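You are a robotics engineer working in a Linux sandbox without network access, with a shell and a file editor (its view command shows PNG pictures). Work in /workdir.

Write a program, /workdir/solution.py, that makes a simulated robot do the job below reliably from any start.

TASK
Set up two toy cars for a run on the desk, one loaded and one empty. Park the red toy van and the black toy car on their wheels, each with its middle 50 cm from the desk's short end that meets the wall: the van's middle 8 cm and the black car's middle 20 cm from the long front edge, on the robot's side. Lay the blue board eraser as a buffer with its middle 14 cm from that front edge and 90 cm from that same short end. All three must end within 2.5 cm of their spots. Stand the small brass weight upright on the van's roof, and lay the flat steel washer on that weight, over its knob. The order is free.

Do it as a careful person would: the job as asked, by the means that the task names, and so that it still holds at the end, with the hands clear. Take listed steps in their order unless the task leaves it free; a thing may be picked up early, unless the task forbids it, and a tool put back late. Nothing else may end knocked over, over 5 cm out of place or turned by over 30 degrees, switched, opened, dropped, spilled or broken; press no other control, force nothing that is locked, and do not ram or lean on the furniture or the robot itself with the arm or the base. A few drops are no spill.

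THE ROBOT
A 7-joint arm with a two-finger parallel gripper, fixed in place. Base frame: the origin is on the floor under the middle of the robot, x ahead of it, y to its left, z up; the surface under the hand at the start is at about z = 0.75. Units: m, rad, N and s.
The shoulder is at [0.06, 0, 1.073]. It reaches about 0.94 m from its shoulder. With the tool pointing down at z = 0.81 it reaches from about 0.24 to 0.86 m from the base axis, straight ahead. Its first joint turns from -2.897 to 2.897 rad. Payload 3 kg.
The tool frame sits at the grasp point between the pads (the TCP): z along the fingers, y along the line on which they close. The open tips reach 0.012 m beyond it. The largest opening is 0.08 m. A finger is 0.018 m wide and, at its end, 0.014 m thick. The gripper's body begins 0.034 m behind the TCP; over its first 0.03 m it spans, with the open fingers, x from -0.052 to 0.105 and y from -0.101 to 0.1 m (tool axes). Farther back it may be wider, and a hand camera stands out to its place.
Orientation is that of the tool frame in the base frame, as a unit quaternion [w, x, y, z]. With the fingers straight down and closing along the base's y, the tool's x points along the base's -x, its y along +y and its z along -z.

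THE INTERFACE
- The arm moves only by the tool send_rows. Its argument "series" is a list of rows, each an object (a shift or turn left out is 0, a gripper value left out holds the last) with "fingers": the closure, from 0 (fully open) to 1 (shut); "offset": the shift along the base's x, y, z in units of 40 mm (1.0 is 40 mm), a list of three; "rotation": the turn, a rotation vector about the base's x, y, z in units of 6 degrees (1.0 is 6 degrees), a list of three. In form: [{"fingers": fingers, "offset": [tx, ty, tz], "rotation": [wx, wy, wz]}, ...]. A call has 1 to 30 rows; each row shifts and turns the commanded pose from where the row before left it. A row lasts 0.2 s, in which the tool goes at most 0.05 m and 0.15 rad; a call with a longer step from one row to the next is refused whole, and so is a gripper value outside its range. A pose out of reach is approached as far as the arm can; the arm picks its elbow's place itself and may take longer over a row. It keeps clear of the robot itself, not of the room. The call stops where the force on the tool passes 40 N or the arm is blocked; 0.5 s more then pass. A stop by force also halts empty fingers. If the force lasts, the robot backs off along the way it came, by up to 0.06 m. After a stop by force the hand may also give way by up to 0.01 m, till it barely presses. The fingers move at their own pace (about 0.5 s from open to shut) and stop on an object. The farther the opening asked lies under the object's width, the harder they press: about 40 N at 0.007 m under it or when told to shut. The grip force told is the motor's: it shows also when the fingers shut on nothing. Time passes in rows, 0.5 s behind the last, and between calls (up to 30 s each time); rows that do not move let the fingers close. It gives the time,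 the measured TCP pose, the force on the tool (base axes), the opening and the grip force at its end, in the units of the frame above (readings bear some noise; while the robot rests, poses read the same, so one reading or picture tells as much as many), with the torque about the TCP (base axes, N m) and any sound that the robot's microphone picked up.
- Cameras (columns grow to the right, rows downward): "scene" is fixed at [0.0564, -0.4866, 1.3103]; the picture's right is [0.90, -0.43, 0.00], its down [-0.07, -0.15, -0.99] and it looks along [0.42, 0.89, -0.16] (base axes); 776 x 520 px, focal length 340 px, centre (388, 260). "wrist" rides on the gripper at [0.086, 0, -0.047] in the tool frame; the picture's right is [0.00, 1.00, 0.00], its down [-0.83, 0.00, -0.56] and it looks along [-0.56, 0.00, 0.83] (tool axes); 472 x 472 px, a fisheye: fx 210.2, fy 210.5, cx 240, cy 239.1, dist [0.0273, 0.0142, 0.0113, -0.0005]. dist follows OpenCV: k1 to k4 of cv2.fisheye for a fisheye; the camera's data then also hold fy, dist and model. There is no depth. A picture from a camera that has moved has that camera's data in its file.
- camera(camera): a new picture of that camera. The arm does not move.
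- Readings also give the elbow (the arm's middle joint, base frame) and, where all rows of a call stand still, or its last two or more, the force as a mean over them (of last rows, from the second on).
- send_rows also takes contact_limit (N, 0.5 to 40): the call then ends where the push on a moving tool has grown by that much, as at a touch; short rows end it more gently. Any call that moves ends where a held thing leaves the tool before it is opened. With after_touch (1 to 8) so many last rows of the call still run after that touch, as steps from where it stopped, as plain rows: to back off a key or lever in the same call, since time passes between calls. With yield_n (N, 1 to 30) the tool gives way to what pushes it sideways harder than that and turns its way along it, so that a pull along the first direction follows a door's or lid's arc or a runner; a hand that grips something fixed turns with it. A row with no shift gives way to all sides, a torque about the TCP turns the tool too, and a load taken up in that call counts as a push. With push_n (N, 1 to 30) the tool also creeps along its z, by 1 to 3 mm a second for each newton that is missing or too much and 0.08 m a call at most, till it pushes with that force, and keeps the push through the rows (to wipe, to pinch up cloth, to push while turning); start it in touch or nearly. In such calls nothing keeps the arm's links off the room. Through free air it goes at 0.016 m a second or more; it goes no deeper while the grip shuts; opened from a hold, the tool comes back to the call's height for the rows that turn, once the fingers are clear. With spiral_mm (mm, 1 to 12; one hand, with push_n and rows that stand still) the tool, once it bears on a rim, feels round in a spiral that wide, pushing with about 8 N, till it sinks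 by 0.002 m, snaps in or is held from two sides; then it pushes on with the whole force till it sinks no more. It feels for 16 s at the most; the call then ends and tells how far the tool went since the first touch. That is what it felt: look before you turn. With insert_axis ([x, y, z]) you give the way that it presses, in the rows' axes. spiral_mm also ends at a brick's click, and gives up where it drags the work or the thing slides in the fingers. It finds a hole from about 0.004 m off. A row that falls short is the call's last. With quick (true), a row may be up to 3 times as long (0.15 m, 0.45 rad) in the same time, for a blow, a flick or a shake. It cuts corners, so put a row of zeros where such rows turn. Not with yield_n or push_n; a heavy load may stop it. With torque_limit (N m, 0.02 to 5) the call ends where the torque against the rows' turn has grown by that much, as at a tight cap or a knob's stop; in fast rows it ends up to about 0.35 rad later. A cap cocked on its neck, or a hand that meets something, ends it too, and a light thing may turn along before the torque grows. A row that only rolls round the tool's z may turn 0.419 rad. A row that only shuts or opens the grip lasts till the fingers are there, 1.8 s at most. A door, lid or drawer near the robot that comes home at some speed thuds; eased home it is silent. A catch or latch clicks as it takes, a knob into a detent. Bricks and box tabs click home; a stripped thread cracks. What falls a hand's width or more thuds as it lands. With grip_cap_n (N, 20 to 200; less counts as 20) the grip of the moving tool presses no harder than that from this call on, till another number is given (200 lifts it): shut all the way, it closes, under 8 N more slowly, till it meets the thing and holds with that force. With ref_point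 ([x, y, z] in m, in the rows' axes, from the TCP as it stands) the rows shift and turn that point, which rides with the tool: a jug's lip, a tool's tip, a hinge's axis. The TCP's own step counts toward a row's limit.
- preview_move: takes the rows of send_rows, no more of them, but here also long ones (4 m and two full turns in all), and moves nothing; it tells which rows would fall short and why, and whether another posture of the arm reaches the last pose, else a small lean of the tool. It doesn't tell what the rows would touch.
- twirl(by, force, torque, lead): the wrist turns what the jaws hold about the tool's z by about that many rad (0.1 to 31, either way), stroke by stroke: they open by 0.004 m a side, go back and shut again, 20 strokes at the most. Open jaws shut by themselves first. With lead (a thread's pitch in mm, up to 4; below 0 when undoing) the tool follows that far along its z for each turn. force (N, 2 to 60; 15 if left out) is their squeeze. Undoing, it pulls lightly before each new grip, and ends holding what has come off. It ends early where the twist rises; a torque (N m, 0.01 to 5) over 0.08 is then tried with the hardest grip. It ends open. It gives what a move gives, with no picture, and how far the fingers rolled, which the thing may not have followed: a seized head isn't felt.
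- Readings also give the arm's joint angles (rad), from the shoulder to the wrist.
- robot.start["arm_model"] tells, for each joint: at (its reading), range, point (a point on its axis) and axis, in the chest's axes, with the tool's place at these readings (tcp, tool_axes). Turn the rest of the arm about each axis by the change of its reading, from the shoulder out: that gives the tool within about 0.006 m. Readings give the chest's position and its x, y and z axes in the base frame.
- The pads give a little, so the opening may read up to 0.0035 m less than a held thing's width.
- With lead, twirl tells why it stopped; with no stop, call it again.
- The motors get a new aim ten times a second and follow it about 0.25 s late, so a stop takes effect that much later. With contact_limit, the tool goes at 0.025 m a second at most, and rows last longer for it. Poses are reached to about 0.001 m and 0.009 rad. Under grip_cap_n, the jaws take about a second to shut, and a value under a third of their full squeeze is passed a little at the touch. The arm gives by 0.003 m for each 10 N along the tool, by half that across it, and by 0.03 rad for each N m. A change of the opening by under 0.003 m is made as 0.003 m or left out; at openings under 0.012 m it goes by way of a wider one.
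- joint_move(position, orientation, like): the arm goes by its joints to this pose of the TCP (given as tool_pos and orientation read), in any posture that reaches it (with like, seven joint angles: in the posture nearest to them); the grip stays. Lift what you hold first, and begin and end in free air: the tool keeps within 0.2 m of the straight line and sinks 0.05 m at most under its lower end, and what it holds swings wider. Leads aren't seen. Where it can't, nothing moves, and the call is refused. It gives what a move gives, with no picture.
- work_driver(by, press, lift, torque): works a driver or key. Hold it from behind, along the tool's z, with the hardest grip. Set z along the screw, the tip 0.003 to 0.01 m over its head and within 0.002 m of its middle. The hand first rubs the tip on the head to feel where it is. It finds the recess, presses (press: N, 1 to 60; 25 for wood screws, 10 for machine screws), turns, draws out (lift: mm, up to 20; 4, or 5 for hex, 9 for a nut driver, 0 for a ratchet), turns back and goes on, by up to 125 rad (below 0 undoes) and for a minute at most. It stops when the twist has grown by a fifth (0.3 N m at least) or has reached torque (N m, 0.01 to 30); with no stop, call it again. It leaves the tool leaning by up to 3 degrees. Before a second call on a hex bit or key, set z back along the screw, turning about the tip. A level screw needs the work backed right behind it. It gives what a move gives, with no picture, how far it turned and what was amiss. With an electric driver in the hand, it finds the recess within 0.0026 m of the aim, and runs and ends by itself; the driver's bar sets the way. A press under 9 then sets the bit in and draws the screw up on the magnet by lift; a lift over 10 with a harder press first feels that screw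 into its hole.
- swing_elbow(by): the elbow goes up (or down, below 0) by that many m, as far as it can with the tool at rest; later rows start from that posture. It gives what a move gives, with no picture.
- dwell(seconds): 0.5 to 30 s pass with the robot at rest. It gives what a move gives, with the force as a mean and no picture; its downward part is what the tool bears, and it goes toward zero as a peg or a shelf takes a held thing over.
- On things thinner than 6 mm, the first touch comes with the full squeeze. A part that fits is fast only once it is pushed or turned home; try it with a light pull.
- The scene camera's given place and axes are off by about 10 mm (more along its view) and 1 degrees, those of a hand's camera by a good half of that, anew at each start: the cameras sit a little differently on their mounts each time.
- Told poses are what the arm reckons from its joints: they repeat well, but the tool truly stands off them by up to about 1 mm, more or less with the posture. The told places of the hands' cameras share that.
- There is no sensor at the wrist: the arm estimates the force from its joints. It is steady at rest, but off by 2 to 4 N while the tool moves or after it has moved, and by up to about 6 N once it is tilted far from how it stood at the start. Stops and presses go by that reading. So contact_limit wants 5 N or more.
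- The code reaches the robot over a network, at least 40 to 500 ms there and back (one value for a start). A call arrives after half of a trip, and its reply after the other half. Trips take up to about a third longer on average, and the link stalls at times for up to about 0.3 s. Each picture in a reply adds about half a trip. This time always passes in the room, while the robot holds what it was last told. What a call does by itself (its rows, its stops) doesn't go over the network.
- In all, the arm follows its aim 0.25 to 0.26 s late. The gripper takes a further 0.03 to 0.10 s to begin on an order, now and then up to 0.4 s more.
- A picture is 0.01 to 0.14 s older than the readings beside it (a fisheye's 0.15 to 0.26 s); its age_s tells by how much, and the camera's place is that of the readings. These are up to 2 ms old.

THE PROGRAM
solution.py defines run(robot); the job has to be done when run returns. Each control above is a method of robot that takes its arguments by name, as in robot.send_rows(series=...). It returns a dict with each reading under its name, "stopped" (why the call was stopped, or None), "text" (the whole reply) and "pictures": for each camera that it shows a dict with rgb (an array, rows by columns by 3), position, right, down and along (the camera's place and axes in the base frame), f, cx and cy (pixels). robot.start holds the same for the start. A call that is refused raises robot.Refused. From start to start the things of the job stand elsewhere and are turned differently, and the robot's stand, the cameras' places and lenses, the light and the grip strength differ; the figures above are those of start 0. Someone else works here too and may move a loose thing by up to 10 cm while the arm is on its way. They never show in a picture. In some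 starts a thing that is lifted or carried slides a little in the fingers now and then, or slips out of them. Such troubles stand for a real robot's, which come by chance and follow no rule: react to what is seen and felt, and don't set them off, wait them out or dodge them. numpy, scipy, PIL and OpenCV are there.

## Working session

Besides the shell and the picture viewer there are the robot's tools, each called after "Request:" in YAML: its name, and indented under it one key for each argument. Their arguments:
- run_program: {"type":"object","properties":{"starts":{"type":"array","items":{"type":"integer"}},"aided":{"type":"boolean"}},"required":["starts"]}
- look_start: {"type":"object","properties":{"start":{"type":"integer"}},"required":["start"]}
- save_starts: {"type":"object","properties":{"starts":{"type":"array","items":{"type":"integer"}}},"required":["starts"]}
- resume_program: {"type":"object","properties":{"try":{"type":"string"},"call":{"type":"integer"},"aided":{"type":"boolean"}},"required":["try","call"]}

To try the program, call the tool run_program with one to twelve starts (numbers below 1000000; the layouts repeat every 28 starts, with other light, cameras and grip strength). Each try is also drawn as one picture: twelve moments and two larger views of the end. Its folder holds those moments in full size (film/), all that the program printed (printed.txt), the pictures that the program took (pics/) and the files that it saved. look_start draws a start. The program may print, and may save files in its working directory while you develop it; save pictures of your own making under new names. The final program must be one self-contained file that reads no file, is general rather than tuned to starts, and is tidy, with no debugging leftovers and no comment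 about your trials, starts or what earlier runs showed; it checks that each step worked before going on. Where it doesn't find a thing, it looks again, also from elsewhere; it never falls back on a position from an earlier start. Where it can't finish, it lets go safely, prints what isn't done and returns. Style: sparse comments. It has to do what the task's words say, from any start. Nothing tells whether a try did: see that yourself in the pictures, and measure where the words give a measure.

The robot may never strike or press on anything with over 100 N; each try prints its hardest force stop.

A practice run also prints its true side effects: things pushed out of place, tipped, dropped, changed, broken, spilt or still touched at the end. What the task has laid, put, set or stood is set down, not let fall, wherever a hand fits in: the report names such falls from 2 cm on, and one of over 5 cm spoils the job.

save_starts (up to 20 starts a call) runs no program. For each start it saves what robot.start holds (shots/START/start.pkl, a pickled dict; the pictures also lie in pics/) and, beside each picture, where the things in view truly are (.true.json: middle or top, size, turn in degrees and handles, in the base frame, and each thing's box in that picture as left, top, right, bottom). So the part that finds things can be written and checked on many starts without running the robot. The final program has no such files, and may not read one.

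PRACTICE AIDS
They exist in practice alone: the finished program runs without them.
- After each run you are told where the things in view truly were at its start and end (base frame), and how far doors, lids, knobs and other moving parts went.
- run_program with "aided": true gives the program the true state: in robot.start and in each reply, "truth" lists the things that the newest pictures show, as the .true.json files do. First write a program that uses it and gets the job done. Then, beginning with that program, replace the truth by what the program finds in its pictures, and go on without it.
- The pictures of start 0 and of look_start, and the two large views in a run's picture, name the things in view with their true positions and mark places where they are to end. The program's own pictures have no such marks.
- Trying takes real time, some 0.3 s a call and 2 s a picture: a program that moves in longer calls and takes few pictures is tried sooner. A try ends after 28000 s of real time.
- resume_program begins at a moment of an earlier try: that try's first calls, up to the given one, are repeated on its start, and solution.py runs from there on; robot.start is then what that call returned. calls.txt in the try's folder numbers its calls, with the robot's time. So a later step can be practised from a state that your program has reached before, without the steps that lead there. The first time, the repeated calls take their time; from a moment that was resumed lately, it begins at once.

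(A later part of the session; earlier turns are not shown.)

View /workdir/tmp/w.png

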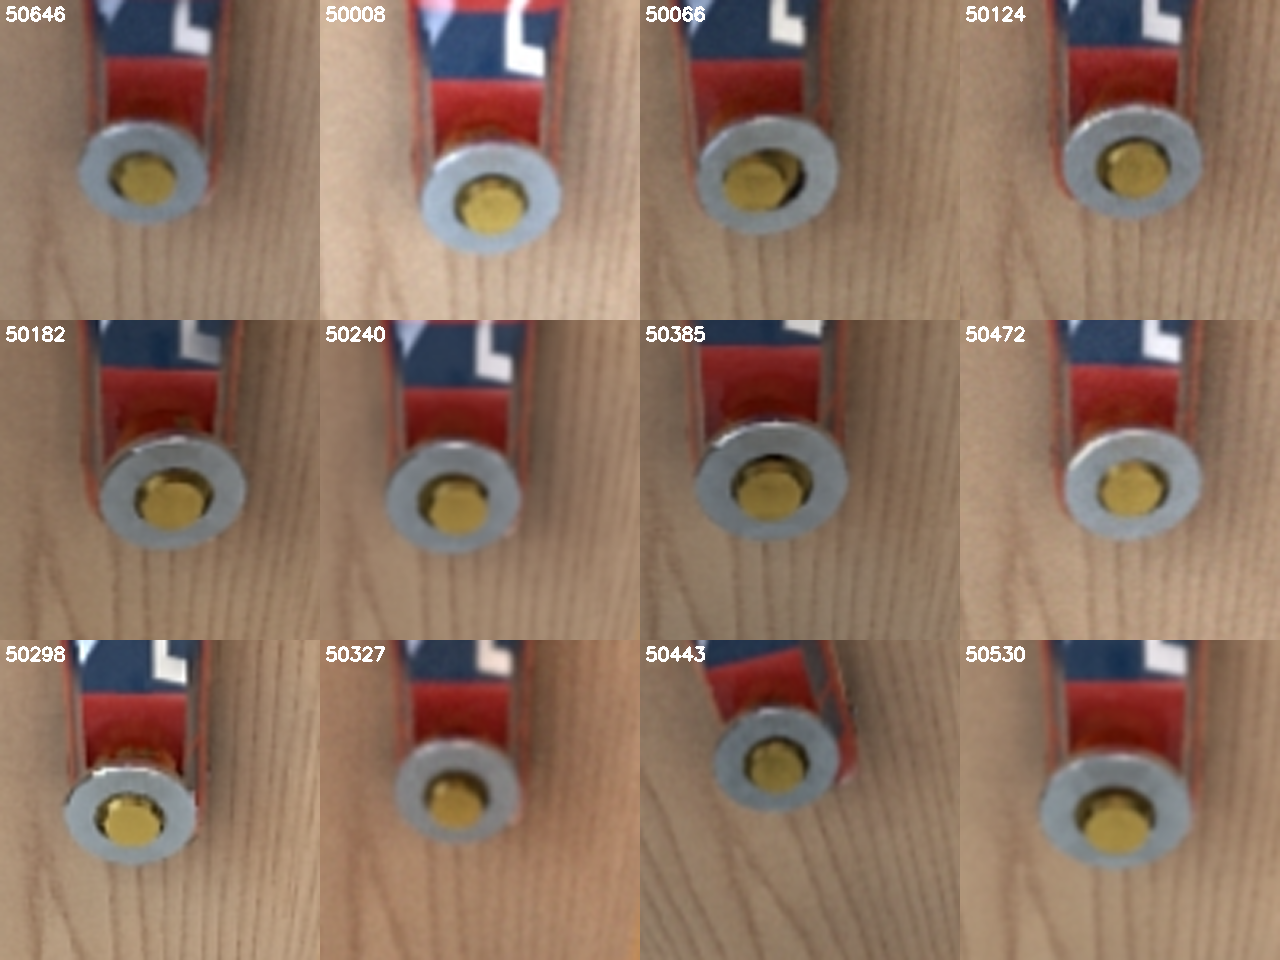

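Request:
run_program:
  starts: [60584,60613,60671,60758,60787,60497,60555,60700,60729,60033,60091,60149]

```text
start 60584: the program ran to its end; ended at 512 s after 246 calls; force stops 0; side effects: none; picture: runs/044_start60584/film.png
truly, at the start (base frame, m): red toy van middle [0.561, 0.212, 0.764], turned 45.0 degrees; oak desk middle [0.752, 0.42, 0.375], turned 45.0 degrees; black toy car middle [0.792, 0.389, 0.762], turned -17.0 degrees; board eraser middle [0.379, 0.468, 0.764], turned 45.0 degrees; twenty gram weight middle [0.376, 0.362, 0.758], turned -49.0 degrees; washer middle [0.664, 0.161, 0.751], turned 144.0 degrees; soft measuring tape middle [0.811, -0.026, 0.757], its own corners [[0.785, -0.047, 0.751], [1.014, -0.231, 0.75], [1.026, -0.221, 0.75], [0.785, -0.047, 0.767]], 57% lying open
truly, at the end (base frame, m): red toy van middle [0.248, 0.504, 0.764], turned -45.0 degrees; oak desk middle [0.752, 0.42, 0.375], turned 45.0 degrees; black toy car middle [0.336, 0.586, 0.762], turned -46.0 degrees; board eraser middle [0.575, 0.26, 0.764], turned 45.0 degrees; twenty gram weight middle [0.24, 0.512, 0.782], turned -49.0 degrees; washer middle [0.24, 0.51, 0.785], turned 144.0 degrees; black car front right wheel middle [0.345, 0.562, 0.756], turned to -0.4 degrees (shut 0.0, open 360.0); microphone mute key middle [0.54, 0.547, 0.925], slid to -0.0 (shut 0.0, open 0.002); microphone head middle [0.54, 0.547, 0.87], turned to -0.0 degrees (shut 0.0, open 35.0); kit leaflet middle [0.443, 0.669, 0.751], its own corners [[0.453, 0.579, 0.75], [0.531, 0.649, 0.751], [0.432, 0.759, 0.75], [0.354, 0.689, 0.75]], 100% lying open; desk microphone middle [0.54, 0.547, 0.8], turned 45.0 degrees; phone home key middle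 [0.433, 0.786, 0.761], slid to -0.0 (shut 0.0, open 0.002); open bead bag middle [0.3, 0.889, 0.759]; top right desk drawer middle [0.472, 0.479, 0.614], slid to 0.0 (shut 0.0, open 0.4); pen middle [0.489, 0.817, 0.765], turned 48.0 degrees
truly, parts that move: microphone mute key slides from 0 (shut) to 2 (open) mm: -0 at the start, -0 to -0 on the way, -0 at the end; microphone head turns from 0 (shut) to 35 (open) degrees: -0 at the start, -0 to -0 on the way, -0 at the end; top left desk drawer slides from 0 (shut) to 400 (open) mm: 0 at the start, 0 to 0 on the way, 0 at the end; phone home key slides from 0 (shut) to 2 (open) mm: -0 at the start, -0 to -0 on the way, -0 at the end; monitor screen turns from 0 (shut) to 15 (open) degrees: -0 at the start, -0 to -0 on the way, -0 at the end; top right desk drawer slides from 0 (shut) to 400 (open) mm: 0 at the start, 0 to 0 on the way, 0 at the end; red van front left wheel turns from 0 (shut) to 360 (open) degrees: 0 at the start, -38.4 to 0 on the way, -38.4 at the end; red van rear left wheel turns from 0 (shut) to 360 (open) degrees: 0 at the start, -38.5 to 0 on the way, -38.5 at the end
Done.

start 60613: the program ran to its end; ended at 525 s after 240 calls; force stops 0; side effects: none; picture: runs/044_start60613/film.png
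truly, at the start (base frame, m): red toy van middle [0.533, 0.119, 0.764], turned 45.0 degrees; oak desk middle [0.752, 0.349, 0.375], turned 45.0 degrees; black toy car middle [0.792, 0.318, 0.762], turned -17.0 degrees; board eraser middle [0.479, 0.316, 0.764], turned 45.0 degrees; twenty gram weight middle [0.561, 0.092, 0.758], turned 78.0 degrees; washer middle [0.491, 0.22, 0.751], turned 137.0 degrees; microphone mute key middle [0.54, 0.476, 0.925], slid to -0.0 (shut 0.0, open 0.002); microphone head middle [0.54, 0.476, 0.87], turned to -0.0 degrees (shut 0.0, open 35.0); kit leaflet middle [0.443, 0.598, 0.751], its own corners [[0.453, 0.508, 0.75], [0.531, 0.578, 0.751], [0.432, 0.688, 0.75], [0.354, 0.618, 0.75]], 100% lying open; desk microphone middle [0.54, 0.476, 0.8], turned 45.0 degrees; top right desk drawer middle [0.472, 0.408, 0.614], slid to 0.0 (shut 0.0, open 0.4)
truly, at the end (base frame, m): red toy van middle [0.25, 0.432, 0.764], turned -46.0 degrees; oak desk middle [0.752, 0.349, 0.375], turned 45.0 degrees; black toy car middle [0.335, 0.516, 0.762], turned -45.0 degrees; board eraser middle [0.574, 0.188, 0.764], turned 45.0 degrees; twenty gram weight middle [0.242, 0.439, 0.782], turned 69.0 degrees; washer middle [0.241, 0.44, 0.785], turned 167.0 degrees; microphone head middle [0.54, 0.476, 0.87], turned to -0.0 degrees (shut 0.0, open 35.0); kit leaflet middle [0.443, 0.598, 0.751], its own corners [[0.453, 0.508, 0.75], [0.531, 0.578, 0.751], [0.432, 0.688, 0.75], [0.354, 0.618, 0.75]], 100% lying open; desk microphone middle [0.54, 0.476, 0.8], turned 45.0 degrees; phone home key middle [0.433, 0.716, 0.761], slid to -0.0 (shut 0.0, open 0.002); open bead bag middle [0.3, 0.818, 0.759]; top right desk drawer middle [0.472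, 0.408, 0.614], slid to 0.0 (shut 0.0, open 0.4); pen middle [0.489, 0.746, 0.765], turned 48.0 degrees
truly, parts that move: microphone mute key slides from 0 (shut) to 2 (open) mm: -0 at the start, -0 to -0 on the way, -0 at the end; microphone head turns from 0 (shut) to 35 (open) degrees: -0 at the start, -0 to -0 on the way, -0 at the end; top right desk drawer slides from 0 (shut) to 400 (open) mm: 0 at the start, 0 to 0 on the way, 0 at the end; top left desk drawer slides from 0 (shut) to 400 (open) mm: 0 at the start, 0 to 0 on the way, 0 at the end; phone home key slides from 0 (shut) to 2 (open) mm: -0 at the start, -0 to -0 on the way, -0 at the end; monitor screen turns from 0 (shut) to 15 (open) degrees: -0 at the start, -0 to -0 on the way, -0 at the end; red van front left wheel turns from 0 (shut) to 360 (open) degrees: 0 at the start, -0.6 to 2.1 on the way, 0.3 at the end; red van rear left wheel turns from 0 (shut) to 360 (open) degrees: 0 at the start, -1.7 to 0.2 on the way, -1.7 at the end
brass weight: it slipped from the fingers
Done.

start 60671: the program ran to its end; ended at 805 s after 401 calls; force stops 0; side effects: none; picture: runs/044_start60671/film.png
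truly, at the start (base frame, m): red toy van middle [0.578, 0.172, 0.764], turned 45.0 degrees; oak desk middle [0.752, 0.349, 0.375], turned 45.0 degrees; black toy car middle [0.792, 0.318, 0.762], turned -17.0 degrees; board eraser middle [0.448, 0.317, 0.764], turned 45.0 degrees; twenty gram weight middle [0.566, 0.292, 0.758], turned 119.0 degrees; washer middle [0.544, 0.058, 0.751], turned 118.0 degrees; portable drive middle [0.707, 0.3, 0.761], turned 124.0 degrees; microphone mute key middle [0.54, 0.476, 0.925], slid to -0.0 (shut 0.0, open 0.002); microphone head middle [0.54, 0.476, 0.87], turned to -0.0 degrees (shut 0.0, open 35.0); blue toy car middle [0.649, 0.384, 0.762], turned -56.0 degrees
truly, at the end (base frame, m): red toy van middle [0.25, 0.43, 0.764], turned -46.0 degrees; oak desk middle [0.752, 0.349, 0.375], turned 45.0 degrees; black toy car middle [0.335, 0.515, 0.762], turned -45.0 degrees; board eraser middle [0.574, 0.187, 0.764], turned 45.0 degrees; twenty gram weight middle [0.243, 0.44, 0.782], turned 122.0 degrees; washer middle [0.242, 0.44, 0.785], turned 90.0 degrees; microphone head middle [0.54, 0.476, 0.87], turned to -0.0 degrees (shut 0.0, open 35.0); kit leaflet middle [0.443, 0.598, 0.751], its own corners [[0.453, 0.508, 0.75], [0.531, 0.578, 0.751], [0.432, 0.688, 0.75], [0.354, 0.618, 0.75]], 100% lying open; desk microphone middle [0.54, 0.476, 0.8], turned 45.0 degrees; phone home key middle [0.433, 0.716, 0.761], slid to -0.0 (shut 0.0, open 0.002); open bead bag middle [0.3, 0.818, 0.759]; top right desk drawer middle [0.472, 0.408, 0.614], slid to 0.0 (shut 0.0, open 0.4); pen middle [0.489, 0.746, 0.765], turned 48.0 degrees
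truly, parts that move: microphone mute key slides from 0 (shut) to 2 (open) mm: -0 at the start, -0 to -0 on the way, -0 at the end; microphone head turns from 0 (shut) to 35 (open) degrees: -0 at the start, -0 to -0 on the way, -0 at the end; top left desk drawer slides from 0 (shut) to 400 (open) mm: 0 at the start, 0 to 0 on the way, 0 at the end; phone home key slides from 0 (shut) to 2 (open) mm: -0 at the start, -0 to -0 on the way, -0 at the end; monitor screen turns from 0 (shut) to 15 (open) degrees: -0 at the start, -0 to -0 on the way, -0 at the end; top right desk drawer slides from 0 (shut) to 400 (open) mm: 0 at the start, 0 to 0 on the way, 0 at the end; red van rear left wheel turns from 0 (shut) to 360 (open) degrees: 0 at the start, -314.9 to 0 on the way, -314.2 at the end; red van front left wheel turns from 0 (shut) to 360 (open) degrees: 0 at the start, 0 to 19.2 on the way, 19.2 at the end
red van: it slipped from the fingers
black car: it slipped from the fingers
brass weight: it slipped from the fingers
brass weight: it slipped from the fingers
washer: it slipped from the fingers
Done.

start 60758: the program ran to its end; ended at 552 s after 254 calls; force stops 0; side effects: none; picture: runs/044_start60758/film.png
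truly, at the start (base frame, m): red toy van middle [0.552, 0.177, 0.764], turned 45.0 degrees; oak desk middle [0.681, 0.349, 0.375], turned 45.0 degrees; black toy car middle [0.721, 0.318, 0.762], turned -17.0 degrees; board eraser middle [0.442, 0.272, 0.764], turned 45.0 degrees; twenty gram weight middle [0.345, 0.42, 0.758], turned -140.0 degrees; washer middle [0.58, 0.057, 0.751], turned -160.0 degrees; soft measuring tape middle [0.741, -0.097, 0.757], its own corners [[0.715, -0.118, 0.751], [0.943, -0.302, 0.75], [0.956, -0.292, 0.75], [0.714, -0.118, 0.767]], 57% lying open
truly, at the end (base frame, m): red toy van middle [0.176, 0.432, 0.764], turned -46.0 degrees; oak desk middle [0.681, 0.349, 0.375], turned 45.0 degrees; black toy car middle [0.263, 0.516, 0.762], turned -45.0 degrees; board eraser middle [0.502, 0.189, 0.764], turned 45.0 degrees; twenty gram weight middle [0.168, 0.442, 0.782], turned -142.0 degrees; washer middle [0.168, 0.444, 0.785], turned -134.0 degrees; black car front right wheel middle [0.272, 0.492, 0.756], turned to -6.1 degrees (shut 0.0, open 360.0); microphone mute key middle [0.469, 0.476, 0.925], slid to -0.0 (shut 0.0, open 0.002); microphone head middle [0.469, 0.476, 0.87], turned to -0.0 degrees (shut 0.0, open 35.0); kit leaflet middle [0.372, 0.598, 0.751], its own corners [[0.382, 0.508, 0.75], [0.46, 0.578, 0.751], [0.361, 0.688, 0.75], [0.283, 0.618, 0.75]], 100% lying open; desk microphone middle [0.469, 0.476, 0.8], turned 45.0 degrees; phone home key middle [0.362, 0.716, 0.761], slid to -0.0 (shut 0.0, open 0.002); open bead bag middle [0.229, 0.818, 0.759]; top right desk drawer middle [0.401, 0.408, 0.614], slid to 0.0 (shut 0.0, open 0.4); pen middle [0.418, 0.746, 0.765], turned 48.0 degrees
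truly, parts that move: microphone mute key slides from 0 (shut) to 2 (open) mm: -0 at the start, -0 to -0 on the way, -0 at the end; microphone head turns from 0 (shut) to 35 (open) degrees: -0 at the start, -0 to -0 on the way, -0 at the end; top left desk drawer slides from 0 (shut) to 400 (open) mm: 0 at the start, 0 to 0 on the way, 0 at the end; phone home key slides from 0 (shut) to 2 (open) mm: -0 at the start, -0 to -0 on the way, -0 at the end; monitor screen turns from 0 (shut) to 15 (open) degrees: -0 at the start, -0 to -0 on the way, -0 at the end; top right desk drawer slides from 0 (shut) to 400 (open) mm: 0 at the start, 0 to 0 on the way, 0 at the end; red van rear left wheel turns from 0 (shut) to 360 (open) degrees: 0 at the start, -8 to 2 on the way, -8 at the end; red van front left wheel turns from 0 (shut) to 360 (open) degrees: 0 at the start, -7.9 to 2.1 on the way, -7.9 at the end
washer: it slipped from the fingers
Done.

start 60787: the program ran to its end; ended at 523 s after 233 calls; force stops 0; side effects: none; picture: runs/044_start60787/film.png
truly, at the start (base frame, m): red toy van middle [0.531, 0.087, 0.764], turned 45.0 degrees; oak desk middle [0.717, 0.314, 0.375], turned 45.0 degrees; black toy car middle [0.757, 0.283, 0.762], turned -17.0 degrees; board eraser middle [0.371, 0.39, 0.764], turned 45.0 degrees; twenty gram weight middle [0.466, 0.279, 0.758], turned -139.0 degrees; washer middle [0.522, 0.256, 0.751], turned 81.0 degrees; soft measuring tape middle [0.776, -0.133, 0.757], its own corners [[0.75, -0.153, 0.751], [0.978, -0.337, 0.75], [0.991, -0.327, 0.75], [0.75, -0.153, 0.767]], 57% lying open
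truly, at the end (base frame, m): red toy van middle [0.213, 0.396, 0.764], turned -46.0 degrees; oak desk middle [0.717, 0.314, 0.375], turned 45.0 degrees; black toy car middle [0.298, 0.483, 0.762], turned -46.0 degrees; board eraser middle [0.536, 0.155, 0.764], turned 45.0 degrees; twenty gram weight middle [0.204, 0.402, 0.782], turned -140.0 degrees; washer middle [0.203, 0.402, 0.785], turned 95.0 degrees; black car front right wheel middle [0.307, 0.459, 0.756], turned to -8.4 degrees (shut 0.0, open 360.0); microphone mute key middle [0.504, 0.441, 0.925], slid to -0.0 (shut 0.0, open 0.002); microphone head middle [0.504, 0.441, 0.87], turned to -0.0 degrees (shut 0.0, open 35.0); kit leaflet middle [0.407, 0.563, 0.751], its own corners [[0.418, 0.473, 0.75], [0.496, 0.543, 0.751], [0.397, 0.653, 0.75], [0.319, 0.583, 0.75]], 100% lying open; desk microphone middle [0.504, 0.441, 0.8], turned 45.0 degrees; phone home key middle [0.397, 0.68, 0.761], slid to -0.0 (shut 0.0, open 0.002); open bead bag middle [0.264, 0.783, 0.759]; top right desk drawer middle [0.437, 0.373, 0.614], slid to 0.0 (shut 0.0, open 0.4); pen middle [0.453, 0.711, 0.765], turned 48.0 degrees
truly, parts that move: microphone mute key slides from 0 (shut) to 2 (open) mm: -0 at the start, -0 to -0 on the way, -0 at the end; microphone head turns from 0 (shut) to 35 (open) degrees: -0 at the start, -0 to -0 on the way, -0 at the end; phone home key slides from 0 (shut) to 2 (open) mm: -0 at the start, -0 to -0 on the way, -0 at the end; top left desk drawer slides from 0 (shut) to 400 (open) mm: 0 at the start, 0 to 0 on the way, 0 at the end; monitor screen turns from 0 (shut) to 15 (open) degrees: -0 at the start, -0 to -0 on the way, -0 at the end; top right desk drawer slides from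 0 (shut) to 400 (open) mm: 0 at the start, 0 to 0 on the way, 0 at the end; red van front left wheel turns from 0 (shut) to 360 (open) degrees: 0 at the start, 0 to 250.8 on the way, 238.3 at the end; red van rear left wheel turns from 0 (shut) to 360 (open) degrees: 0 at the start, -272 to 0 on the way, -272 at the end
red van: it slipped from the fingers
Done.

start 60497: the program ran to its end; ended at 528 s after 258 calls; force stops 0; side effects: none; picture: runs/044_start60497/film.png
truly, at the start (base frame, m): red toy van middle [0.593, 0.251, 0.764], turned 45.0 degrees; oak desk middle [0.717, 0.384, 0.375], turned 45.0 degrees; black toy car middle [0.757, 0.354, 0.762], turned -17.0 degrees; board eraser middle [0.35, 0.289, 0.764], turned 45.0 degrees; twenty gram weight middle [0.45, 0.298, 0.758], turned -34.0 degrees; washer middle [0.598, 0.045, 0.751], turned -23.0 degrees; microphone mute key middle [0.504, 0.511, 0.925], slid to -0.0 (shut 0.0, open 0.002); microphone head middle [0.504, 0.511, 0.87], turned to -0.0 degrees (shut 0.0, open 35.0); kit leaflet middle [0.407, 0.634, 0.751], its own corners [[0.418, 0.543, 0.75], [0.496, 0.614, 0.751], [0.397, 0.724, 0.75], [0.319, 0.653, 0.75]], 100% lying open; desk microphone middle [0.504, 0.511, 0.8], turned 45.0 degrees; microphone cord middle [0.582, 0.645, 0.781]; blue toy car middle [0.614, 0.42, 0.762], turned -56.0 degrees; pen middle [0.453, 0.781, 0.765], turned 48.0 degrees; white bottle cap middle [0.619, 0.548, 0.76], turned 45.0 degrees
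truly, at the end (base frame, m): red toy van middle [0.214, 0.468, 0.764], turned -46.0 degrees; oak desk middle [0.717, 0.384, 0.375], turned 45.0 degrees; black toy car middle [0.299, 0.552, 0.762], turned -45.0 degrees; board eraser middle [0.539, 0.227, 0.764], turned 45.0 degrees; twenty gram weight middle [0.206, 0.475, 0.782], turned -35.0 degrees; washer middle [0.205, 0.475, 0.785], turned -36.0 degrees; microphone mute key middle [0.504, 0.511, 0.925], slid to -0.0 (shut 0.0, open 0.002); microphone head middle [0.504, 0.511, 0.87], turned to -0.0 degrees (shut 0.0, open 35.0); kit leaflet middle [0.407, 0.634, 0.751], its own corners [[0.418, 0.543, 0.75], [0.496, 0.614, 0.751], [0.397, 0.724, 0.75], [0.319, 0.653, 0.75]], 100% lying open; desk microphone middle [0.504, 0.511, 0.8], turned 45.0 degrees; phone home key middle [0.397, 0.751, 0.761], slid to -0.0 (shut 0.0, open 0.002); open bead bag middle [0.264, 0.853, 0.759]; top right desk drawer middle [0.437, 0.444, 0.614], slid to 0.0 (shut 0.0, open 0.4); pen middle [0.453, 0.781, 0.765], turned 48.0 degrees
truly, parts that move: microphone mute key slides from 0 (shut) to 2 (open) mm: -0 at the start, -0 to -0 on the way, -0 at the end; microphone head turns from 0 (shut) to 35 (open) degrees: -0 at the start, -0 to -0 on the way, -0 at the end; top left desk drawer slides from 0 (shut) to 400 (open) mm: 0 at the start, 0 to 0 on the way, 0 at the end; top right desk drawer slides from 0 (shut) to 400 (open) mm: 0 at the start, 0 to 0 on the way, 0 at the end; phone home key slides from 0 (shut) to 2 (open) mm: -0 at the start, -0 to -0 on the way, -0 at the end; monitor screen turns from 0 (shut) to 15 (open) degrees: -0 at the start, -0 to -0 on the way, -0 at the end; blue car rear right wheel turns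 from 0 (shut) to 360 (open) degrees: 2.1 at the start, 2.1 to 2.1 on the way, 2.1 at the end; red van rear left wheel turns from 0 (shut) to 360 (open) degrees: 0 at the start, -6.2 to 0 on the way, -6.2 at the end
washer: it slipped from the fingers
Done.

start 60555: the program ran to its end; ended at 472 s after 218 calls; force stops 0; side effects: none; picture: runs/044_start60555/film.png
truly, at the start (base frame, m): red toy van middle [0.605, 0.247, 0.764], turned 45.0 degrees; oak desk middle [0.717, 0.384, 0.375], turned 45.0 degrees; black toy car middle [0.757, 0.354, 0.762], turned -17.0 degrees; board eraser middle [0.38, 0.405, 0.764], turned 45.0 degrees; twenty gram weight middle [0.244, 0.367, 0.758], turned 106.0 degrees; washer middle [0.648, 0.049, 0.751], turned 32.0 degrees; red van front left wheel middle [0.615, 0.271, 0.756], turned to 0.0 degrees (shut 0.0, open 360.0); microphone mute key middle [0.504, 0.511, 0.925], slid to -0.0 (shut 0.0, open 0.002); portable drive middle [0.671, 0.335, 0.761], turned 124.0 degrees; microphone head middle [0.504, 0.511, 0.87], turned to -0.0 degrees (shut 0.0, open 35.0); blue toy car middle [0.614, 0.42, 0.762], turned -56.0 degrees; desk microphone middle [0.504, 0.511, 0.8], turned 45.0 degrees; white bottle cap middle [0.619, 0.548, 0.76], turned 45.0 degrees; top right desk drawer middle [0.437, 0.444, 0.614], slid to 0.0 (shut 0.0, open 0.4)
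truly, at the end (base frame, m): red toy van middle [0.212, 0.468, 0.764], turned -46.0 degrees; oak desk middle [0.717, 0.384, 0.375], turned 45.0 degrees; black toy car middle [0.298, 0.552, 0.762], turned -45.0 degrees; board eraser middle [0.538, 0.225, 0.764], turned 44.0 degrees; twenty gram weight middle [0.205, 0.478, 0.782], turned 105.0 degrees; washer middle [0.204, 0.48, 0.785], turned 72.0 degrees; black car front right wheel middle [0.308, 0.528, 0.756], turned to 3.8 degrees (shut 0.0, open 360.0); microphone mute key middle [0.504, 0.511, 0.925], slid to -0.0 (shut 0.0, open 0.002); microphone head middle [0.504, 0.511, 0.87], turned to -0.0 degrees (shut 0.0, open 35.0); kit leaflet middle [0.407, 0.634, 0.751], its own corners [[0.418, 0.543, 0.75], [0.496, 0.614, 0.751], [0.397, 0.724, 0.75], [0.319, 0.653, 0.75]], 100% lying open; desk microphone middle [0.504, 0.511, 0.8], turned 45.0 degrees; phone home key middle [0.397, 0.751, 0.761], slid to -0.0 (shut 0.0, open 0.002); open bead bag middle [0.264, 0.853, 0.759]; pen middle [0.453, 0.781, 0.765], turned 48.0 degrees; top right desk drawer middle [0.437, 0.444, 0.614], slid to 0.0 (shut 0.0, open 0.4); top left desk drawer middle [0.13, 0.751, 0.614], slid to 0.0 (shut 0.0, open 0.4)
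truly, parts that move: red van front left wheel turns from 0 (shut) to 360 (open) degrees: 0 at the start, -7.9 to 2.2 on the way, -7.6 at the end; microphone mute key slides from 0 (shut) to 2 (open) mm: -0 at the start, -0 to -0 on the way, -0 at the end; microphone head turns from 0 (shut) to 35 (open) degrees: -0 at the start, -0 to -0 on the way, -0 at the end; top right desk drawer slides from 0 (shut) to 400 (open) mm: 0 at the start, 0 to 0 on the way, 0 at the end; phone home key slides from 0 (shut) to 2 (open) mm: -0 at the start, -0 to -0 on the way, -0 at the end; top left desk drawer slides from 0 (shut) to 400 (open) mm: 0 at the start, 0 to 0 on the way, 0 at the end; monitor screen turns from 0 (shut) to 15 (open) degrees: -0 at the start, -0 to -0 on the way, -0 at the end; monitor power key slides from 0 (shut) to 2 (open) mm: -0 at the start, -0 to -0 on the way, -0 at the end
Done.

start 60700: the program ran to its end; ended at 493 s after 223 calls; force stops 0; side effects: none; picture: runs/044_start60700/film.png
truly, at the start (base frame, m): red toy van middle [0.587, 0.16, 0.764], turned 45.0 degrees; oak desk middle [0.752, 0.349, 0.375], turned 45.0 degrees; black toy car middle [0.792, 0.318, 0.762], turned -17.0 degrees; board eraser middle [0.355, 0.317, 0.764], turned 45.0 degrees; twenty gram weight middle [0.501, 0.329, 0.758], turned 62.0 degrees; washer middle [0.55, 0.078, 0.751], turned -76.0 degrees; microphone mute key middle [0.54, 0.476, 0.925], slid to -0.0 (shut 0.0, open 0.002); microphone head middle [0.54, 0.476, 0.87], turned to -0.0 degrees (shut 0.0, open 35.0); desk microphone middle [0.54, 0.476, 0.8], turned 45.0 degrees; blue toy car middle [0.649, 0.384, 0.762], turned -56.0 degrees; kit leaflet middle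 [0.443, 0.598, 0.751], its own corners [[0.453, 0.508, 0.75], [0.531, 0.578, 0.751], [0.432, 0.688, 0.75], [0.354, 0.618, 0.75]], 100% lying open; white bottle cap middle [0.654, 0.513, 0.76], turned 45.0 degrees; microphone cord middle [0.617, 0.61, 0.781]; portable drive middle [0.707, 0.3, 0.761], turned 124.0 degrees; top right desk drawer middle [0.472, 0.408, 0.614], slid to 0.0 (shut 0.0, open 0.4); paper scrap middle [0.663, 0.592, 0.751], its own corners [[0.644, 0.561, 0.751], [0.698, 0.586, 0.751], [0.681, 0.622, 0.751], [0.627, 0.597, 0.75]], 100% lying open
truly, at the end (base frame, m): red toy van middle [0.248, 0.433, 0.764], turned -45.0 degrees; oak desk middle [0.752, 0.349, 0.375], turned 45.0 degrees; black toy car middle [0.333, 0.517, 0.762], turned -45.0 degrees; twenty gram weight middle [0.238, 0.44, 0.782], turned 61.0 degrees; washer middle [0.236, 0.44, 0.785], turned -73.0 degrees; black car front right wheel middle [0.342, 0.493, 0.756], turned to -0.9 degrees (shut 0.0, open 360.0); microphone mute key middle [0.54, 0.476, 0.925], slid to -0.0 (shut 0.0, open 0.002); microphone head middle [0.54, 0.476, 0.87], turned to -0.0 degrees (shut 0.0, open 35.0); kit leaflet middle [0.443, 0.598, 0.751], its own corners [[0.453, 0.508, 0.75], [0.531, 0.578, 0.751], [0.432, 0.688, 0.75], [0.354, 0.618, 0.75]], 100% lying open; desk microphone middle [0.54, 0.476, 0.8], turned 45.0 degrees; phone home key middle [0.433, 0.716, 0.761], slid to -0.0 (shut 0.0, open 0.002); open bead bag middle [0.3, 0.818, 0.759]; top right desk drawer middle [0.472, 0.408, 0.614], slid to 0.0 (shut 0.0, open 0.4); pen middle [0.489, 0.746, 0.765], turned 48.0 degrees
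truly, parts that move: microphone mute key slides from 0 (shut) to 2 (open) mm: -0 at the start, -0 to -0 on the way, -0 at the end; microphone head turns from 0 (shut) to 35 (open) degrees: -0 at the start, -0 to -0 on the way, -0 at the end; top right desk drawer slides from 0 (shut) to 400 (open) mm: 0 at the start, 0 to 0 on the way, 0 at the end; phone home key slides from 0 (shut) to 2 (open) mm: -0 at the start, -0 to -0 on the way, -0 at the end; top left desk drawer slides from 0 (shut) to 400 (open) mm: 0 at the start, 0 to 0 on the way, 0 at the end; monitor screen turns from 0 (shut) to 15 (open) degrees: -0 at the start, -0 to -0 on the way, -0 at the end; red van rear left wheel turns from 0 (shut) to 360 (open) degrees: 0 at the start, -2.5 to 0.4 on the way, -2.5 at the end; red van front left wheel turns from 0 (shut) to 360 (open) degrees: 0 at the start, -2.5 to 0.3 on the way, -2.5 at the end
Done.

start 60729: the program ran to its end; ended at 507 s after 233 calls; force stops 0; side effects: none; picture: runs/044_start60729/film.png
truly, at the start (base frame, m): red toy van middle [0.49, 0.112, 0.764], turned 45.0 degrees; oak desk middle [0.681, 0.349, 0.375], turned 45.0 degrees; black toy car middle [0.721, 0.318, 0.762], turned -17.0 degrees; board eraser middle [0.417, 0.195, 0.764], turned 45.0 degrees; twenty gram weight middle [0.257, 0.351, 0.758], turned -38.0 degrees; washer middle [0.604, 0.018, 0.751], turned 5.0 degrees; microphone mute key middle [0.469, 0.476, 0.925], slid to -0.0 (shut 0.0, open 0.002); microphone head middle [0.469, 0.476, 0.87], turned to -0.0 degrees (shut 0.0, open 35.0); kit leaflet middle [0.372, 0.598, 0.751], its own corners [[0.383, 0.508, 0.75], [0.461, 0.578, 0.751], [0.362, 0.688, 0.75],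 [0.284, 0.618, 0.75]], 100% lying open; desk microphone middle [0.469, 0.476, 0.8], turned 45.0 degrees
truly, at the end (base frame, m): red toy van middle [0.174, 0.435, 0.764], turned -45.0 degrees; oak desk middle [0.681, 0.349, 0.375], turned 45.0 degrees; black toy car middle [0.261, 0.518, 0.762], turned -45.0 degrees; board eraser middle [0.5, 0.192, 0.764], turned 45.0 degrees; twenty gram weight middle [0.165, 0.443, 0.782], turned -37.0 degrees; washer middle [0.165, 0.443, 0.785], turned 35.0 degrees; black car front right wheel middle [0.27, 0.494, 0.756], turned to -2.0 degrees (shut 0.0, open 360.0); microphone mute key middle [0.469, 0.476, 0.925], slid to -0.0 (shut 0.0, open 0.002); microphone head middle [0.469, 0.476, 0.87], turned to -0.0 degrees (shut 0.0, open 35.0); kit leaflet middle [0.372, 0.598, 0.751], its own corners [[0.383, 0.508, 0.75], [0.461, 0.578, 0.751], [0.362, 0.688, 0.75], [0.284, 0.618, 0.75]], 100% lying open; desk microphone middle [0.469, 0.476, 0.8], turned 45.0 degrees; phone home key middle [0.362, 0.716, 0.761], slid to -0.0 (shut 0.0, open 0.002); open bead bag middle [0.229, 0.818, 0.759]; pen middle [0.418, 0.746, 0.765], turned 48.0 degrees; top right desk drawer middle [0.402, 0.408, 0.614], slid to 0.0 (shut 0.0, open 0.4); top left desk drawer middle [0.095, 0.715, 0.614], slid to 0.0 (shut 0.0, open 0.4)
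truly, parts that move: microphone mute key slides from 0 (shut) to 2 (open) mm: -0 at the start, -0 to -0 on the way, -0 at the end; microphone head turns from 0 (shut) to 35 (open) degrees: -0 at the start, -0 to -0 on the way, -0 at the end; top left desk drawer slides from 0 (shut) to 400 (open) mm: 0 at the start, 0 to 0 on the way, 0 at the end; phone home key slides from 0 (shut) to 2 (open) mm: -0 at the start, -0 to -0 on the way, -0 at the end; monitor screen turns from 0 (shut) to 15 (open) degrees: -0 at the start, -0 to -0 on the way, -0 at the end; top right desk drawer slides from 0 (shut) to 400 (open) mm: 0 at the start, 0 to 0 on the way, 0 at the end; red van front left wheel turns from 0 (shut) to 360 (open) degrees: 0 at the start, -13.1 to 0 on the way, -13.1 at the end; red van rear left wheel turns from 0 (shut) to 360 (open) degrees: 0 at the start, -1.8 to 5.9 on the way, -1.8 at the end
Done.

start 60033: the program ran to its end; ended at 627 s after 299 calls; force stops 1, the hardest at 70 N; side effects: none; picture: runs/044_start60033/film.png
truly, at the start (base frame, m): red toy van middle [0.559, 0.163, 0.764], turned 45.0 degrees; oak desk middle [0.787, 0.384, 0.375], turned 45.0 degrees; black toy car middle [0.827, 0.353, 0.762], turned -17.0 degrees; board eraser middle [0.39, 0.348, 0.764], turned 45.0 degrees; twenty gram weight middle [0.585, 0.378, 0.758], turned -83.0 degrees; washer middle [0.58, 0.106, 0.751], turned -51.0 degrees; microphone mute key middle [0.575, 0.511, 0.925], slid to -0.0 (shut 0.0, open 0.002); microphone head middle [0.575, 0.511, 0.87], turned to -0.0 degrees (shut 0.0, open 35.0); desk microphone middle [0.575, 0.511, 0.8], turned 45.0 degrees; kit leaflet middle [0.478, 0.633, 0.751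], its own corners [[0.489, 0.543, 0.75], [0.567, 0.614, 0.751], [0.468, 0.724, 0.75], [0.39, 0.653, 0.75]], 100% lying open; top right desk drawer middle [0.508, 0.444, 0.614], slid to 0.0 (shut 0.0, open 0.4)
truly, at the end (base frame, m): red toy van middle [0.285, 0.467, 0.764], turned -45.0 degrees; oak desk middle [0.787, 0.384, 0.375], turned 45.0 degrees; black toy car middle [0.371, 0.552, 0.762], turned -45.0 degrees; board eraser middle [0.61, 0.224, 0.764], turned 45.0 degrees; twenty gram weight middle [0.275, 0.475, 0.782], turned -83.0 degrees; washer middle [0.275, 0.475, 0.785], turned -50.0 degrees; black car front right wheel middle [0.381, 0.528, 0.756], turned to -3.2 degrees (shut 0.0, open 360.0); microphone mute key middle [0.575, 0.511, 0.925], slid to -0.0 (shut 0.0, open 0.002); microphone head middle [0.575, 0.511, 0.87], turned to -0.0 degrees (shut 0.0, open 35.0); kit leaflet middle [0.478, 0.633, 0.751], its own corners [[0.489, 0.543, 0.75], [0.567, 0.614, 0.751], [0.468, 0.724, 0.75], [0.39, 0.653, 0.75]], 100% lying open; desk microphone middle [0.575, 0.511, 0.8], turned 45.0 degrees; phone home key middle [0.468, 0.751, 0.761], slid to -0.0 (shut 0.0, open 0.002); open bead bag middle [0.335, 0.853, 0.759]; top right desk drawer middle [0.508, 0.444, 0.614], slid to 0.0 (shut 0.0, open 0.4); pen middle [0.524, 0.781, 0.765], turned 48.0 degrees
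truly, parts that move: microphone mute key slides from 0 (shut) to 2 (open) mm: -0 at the start, -0 to -0 on the way, -0 at the end; microphone head turns from 0 (shut) to 35 (open) degrees: -0 at the start, -0 to -0 on the way, -0 at the end; top right desk drawer slides from 0 (shut) to 400 (open) mm: 0 at the start, 0 to 0 on the way, 0 at the end; red van front left wheel turns from 0 (shut) to 360 (open) degrees: 0 at the start, -10 to 0 on the way, -10 at the end; red van rear left wheel turns from 0 (shut) to 360 (open) degrees: 0 at the start, -10.3 to 0 on the way, -10.3 at the end; top left desk drawer slides from 0 (shut) to 400 (open) mm: 0 at the start, 0 to 0 on the way, 0 at the end; phone home key slides from 0 (shut) to 2 (open) mm: -0 at the start, -0 to -0 on the way, -0 at the end; monitor screen turns from 0 (shut) to 15 (open) degrees: -0 at the start, -0 to -0 on the way, -0 at the end
eraser: the eraser has moved
eraser: the arm was stopped
Done.

start 60091: the program ran to its end; ended at 822 s after 403 calls; force stops 1, the hardest at 73 N; side effects: none; picture: runs/044_start60091/film.png
truly, at the start (base frame, m): red toy van middle [0.556, 0.085, 0.764], turned 45.0 degrees; oak desk middle [0.752, 0.278, 0.375], turned 45.0 degrees; black toy car middle [0.792, 0.247, 0.762], turned -17.0 degrees; board eraser middle [0.512, 0.163, 0.764], turned 45.0 degrees; twenty gram weight middle [0.481, 0.085, 0.758], turned -55.0 degrees; washer middle [0.663, -0.049, 0.751], turned 169.0 degrees; microphone mute key middle [0.54, 0.405, 0.925], slid to -0.0 (shut 0.0, open 0.002); microphone head middle [0.54, 0.405, 0.87], turned to -0.0 degrees (shut 0.0, open 35.0); desk microphone middle [0.54, 0.405, 0.8], turned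 45.0 degrees; blue toy car middle [0.649, 0.314, 0.762], turned -56.0 degrees; portable drive middle [0.706, 0.229, 0.761], turned 124.0 degrees
truly, at the end (base frame, m): red toy van middle [0.248, 0.362, 0.764], turned -46.0 degrees; oak desk middle [0.752, 0.278, 0.375], turned 45.0 degrees; black toy car middle [0.334, 0.445, 0.762], turned -45.0 degrees; board eraser middle [0.575, 0.119, 0.764], turned 45.0 degrees; twenty gram weight middle [0.24, 0.369, 0.782], turned -54.0 degrees; washer middle [0.239, 0.369, 0.785], turned -169.0 degrees; microphone head middle [0.54, 0.405, 0.87], turned to -0.0 degrees (shut 0.0, open 35.0); kit leaflet middle [0.443, 0.528, 0.751], its own corners [[0.453, 0.437, 0.75], [0.531, 0.508, 0.751], [0.432, 0.618, 0.75], [0.354, 0.547, 0.75]], 100% lying open; desk microphone middle [0.54, 0.405, 0.8], turned 45.0 degrees; open bead bag middle [0.3, 0.747, 0.759]; top right desk drawer middle [0.472, 0.338, 0.614], slid to 0.0 (shut 0.0, open 0.4); pen middle [0.489, 0.675, 0.765], turned 48.0 degrees
truly, parts that move: microphone mute key slides from 0 (shut) to 2 (open) mm: -0 at the start, -0 to -0 on the way, -0 at the end; microphone head turns from 0 (shut) to 35 (open) degrees: -0 at the start, -0 to -0 on the way, -0 at the end; top left desk drawer slides from 0 (shut) to 400 (open) mm: 0 at the start, 0 to 0 on the way, 0 at the end; phone home key slides from 0 (shut) to 2 (open) mm: -0 at the start, -0 to -0 on the way, -0 at the end; monitor screen turns from 0 (shut) to 15 (open) degrees: -0 at the start, -0 to -0 on the way, -0 at the end; top right desk drawer slides from 0 (shut) to 400 (open) mm: 0 at the start, 0 to 0 on the way, 0 at the end; red van front left wheel turns from 0 (shut) to 360 (open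) degrees: 0 at the start, -6.6 to 1.6 on the way, -6.6 at the end; red van rear left wheel turns from 0 (shut) to 360 (open) degrees: 0 at the start, -13 to 0 on the way, -13 at the end
eraser: the arm was stopped
black car: it slipped from the fingers
brass weight: it slipped from the fingers
washer: it slipped from the fingers
washer: it slipped from the fingers
washer: it slipped from the fingers
Done.

start 60149: the program ran to its end; ended at 496 s after 232 calls; force stops 0; side effects: none; picture: runs/044_start60149/film.png
truly, at the start (base frame, m): red toy van middle [0.643, 0.223, 0.764], turned 45.0 degrees; oak desk middle [0.752, 0.349, 0.375], turned 45.0 degrees; black toy car middle [0.792, 0.318, 0.762], turned -17.0 degrees; board eraser middle [0.383, 0.423, 0.764], turned 45.0 degrees; twenty gram weight middle [0.523, 0.393, 0.758], turned -150.0 degrees; washer middle [0.647, 0.005, 0.751], turned -27.0 degrees; microphone mute key middle [0.54, 0.476, 0.925], slid to -0.0 (shut 0.0, open 0.002); microphone head middle [0.54, 0.476, 0.87], turned to -0.0 degrees (shut 0.0, open 35.0); kit leaflet middle [0.443, 0.598, 0.751], its own corners [[0.453, 0.508, 0.75], [0.531, 0.578, 0.751], [0.432, 0.688, 0.75], [0.354, 0.618, 0.75]], 100% lying open
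truly, at the end (base frame, m): red toy van middle [0.248, 0.432, 0.764], turned -46.0 degrees; oak desk middle [0.752, 0.349, 0.375], turned 45.0 degrees; black toy car middle [0.333, 0.517, 0.762], turned -45.0 degrees; board eraser middle [0.573, 0.19, 0.764], turned 45.0 degrees; twenty gram weight middle [0.24, 0.44, 0.782], turned -165.0 degrees; washer middle [0.239, 0.44, 0.785], turned -27.0 degrees; microphone mute key middle [0.54, 0.476, 0.925], slid to -0.0 (shut 0.0, open 0.002); microphone head middle [0.54, 0.476, 0.87], turned to -0.0 degrees (shut 0.0, open 35.0); kit leaflet middle [0.443, 0.598, 0.751], its own corners [[0.453, 0.508, 0.75], [0.531, 0.578, 0.751], [0.432, 0.688, 0.75], [0.354, 0.618, 0.75]], 100% lying open; desk microphone middle [0.54, 0.476, 0.8], turned 45.0 degrees; phone home key middle [0.433, 0.716, 0.761], slid to -0.0 (shut 0.0, open 0.002); open bead bag middle [0.3, 0.818, 0.759]; top right desk drawer middle [0.472, 0.408, 0.614], slid to 0.0 (shut 0.0, open 0.4); pen middle [0.489, 0.746, 0.765], turned 48.0 degrees
truly, parts that move: microphone mute key slides from 0 (shut) to 2 (open) mm: -0 at the start, -0 to -0 on the way, -0 at the end; microphone head turns from 0 (shut) to 35 (open) degrees: -0 at the start, -0 to -0 on the way, -0 at the end; top left desk drawer slides from 0 (shut) to 400 (open) mm: 0 at the start, 0 to 0 on the way, 0 at the end; top right desk drawer slides from 0 (shut) to 400 (open) mm: 0 at the start, 0 to 0 on the way, 0 at the end; phone home key slides from 0 (shut) to 2 (open) mm: -0 at the start, -0 to -0 on the way, -0 at the end; monitor screen turns from 0 (shut) to 15 (open) degrees: -0 at the start, -0 to -0 on the way, -0 at the end; red van rear left wheel turns from 0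 (shut) to 360 (open) degrees: 0 at the start, -2.7 to 0 on the way, -2.7 at the end; red van front left wheel turns from 0 (shut) to 360 (open) degrees: 0 at the start, -4.2 to 2.3 on the way, -4.2 at the end
Done.
```

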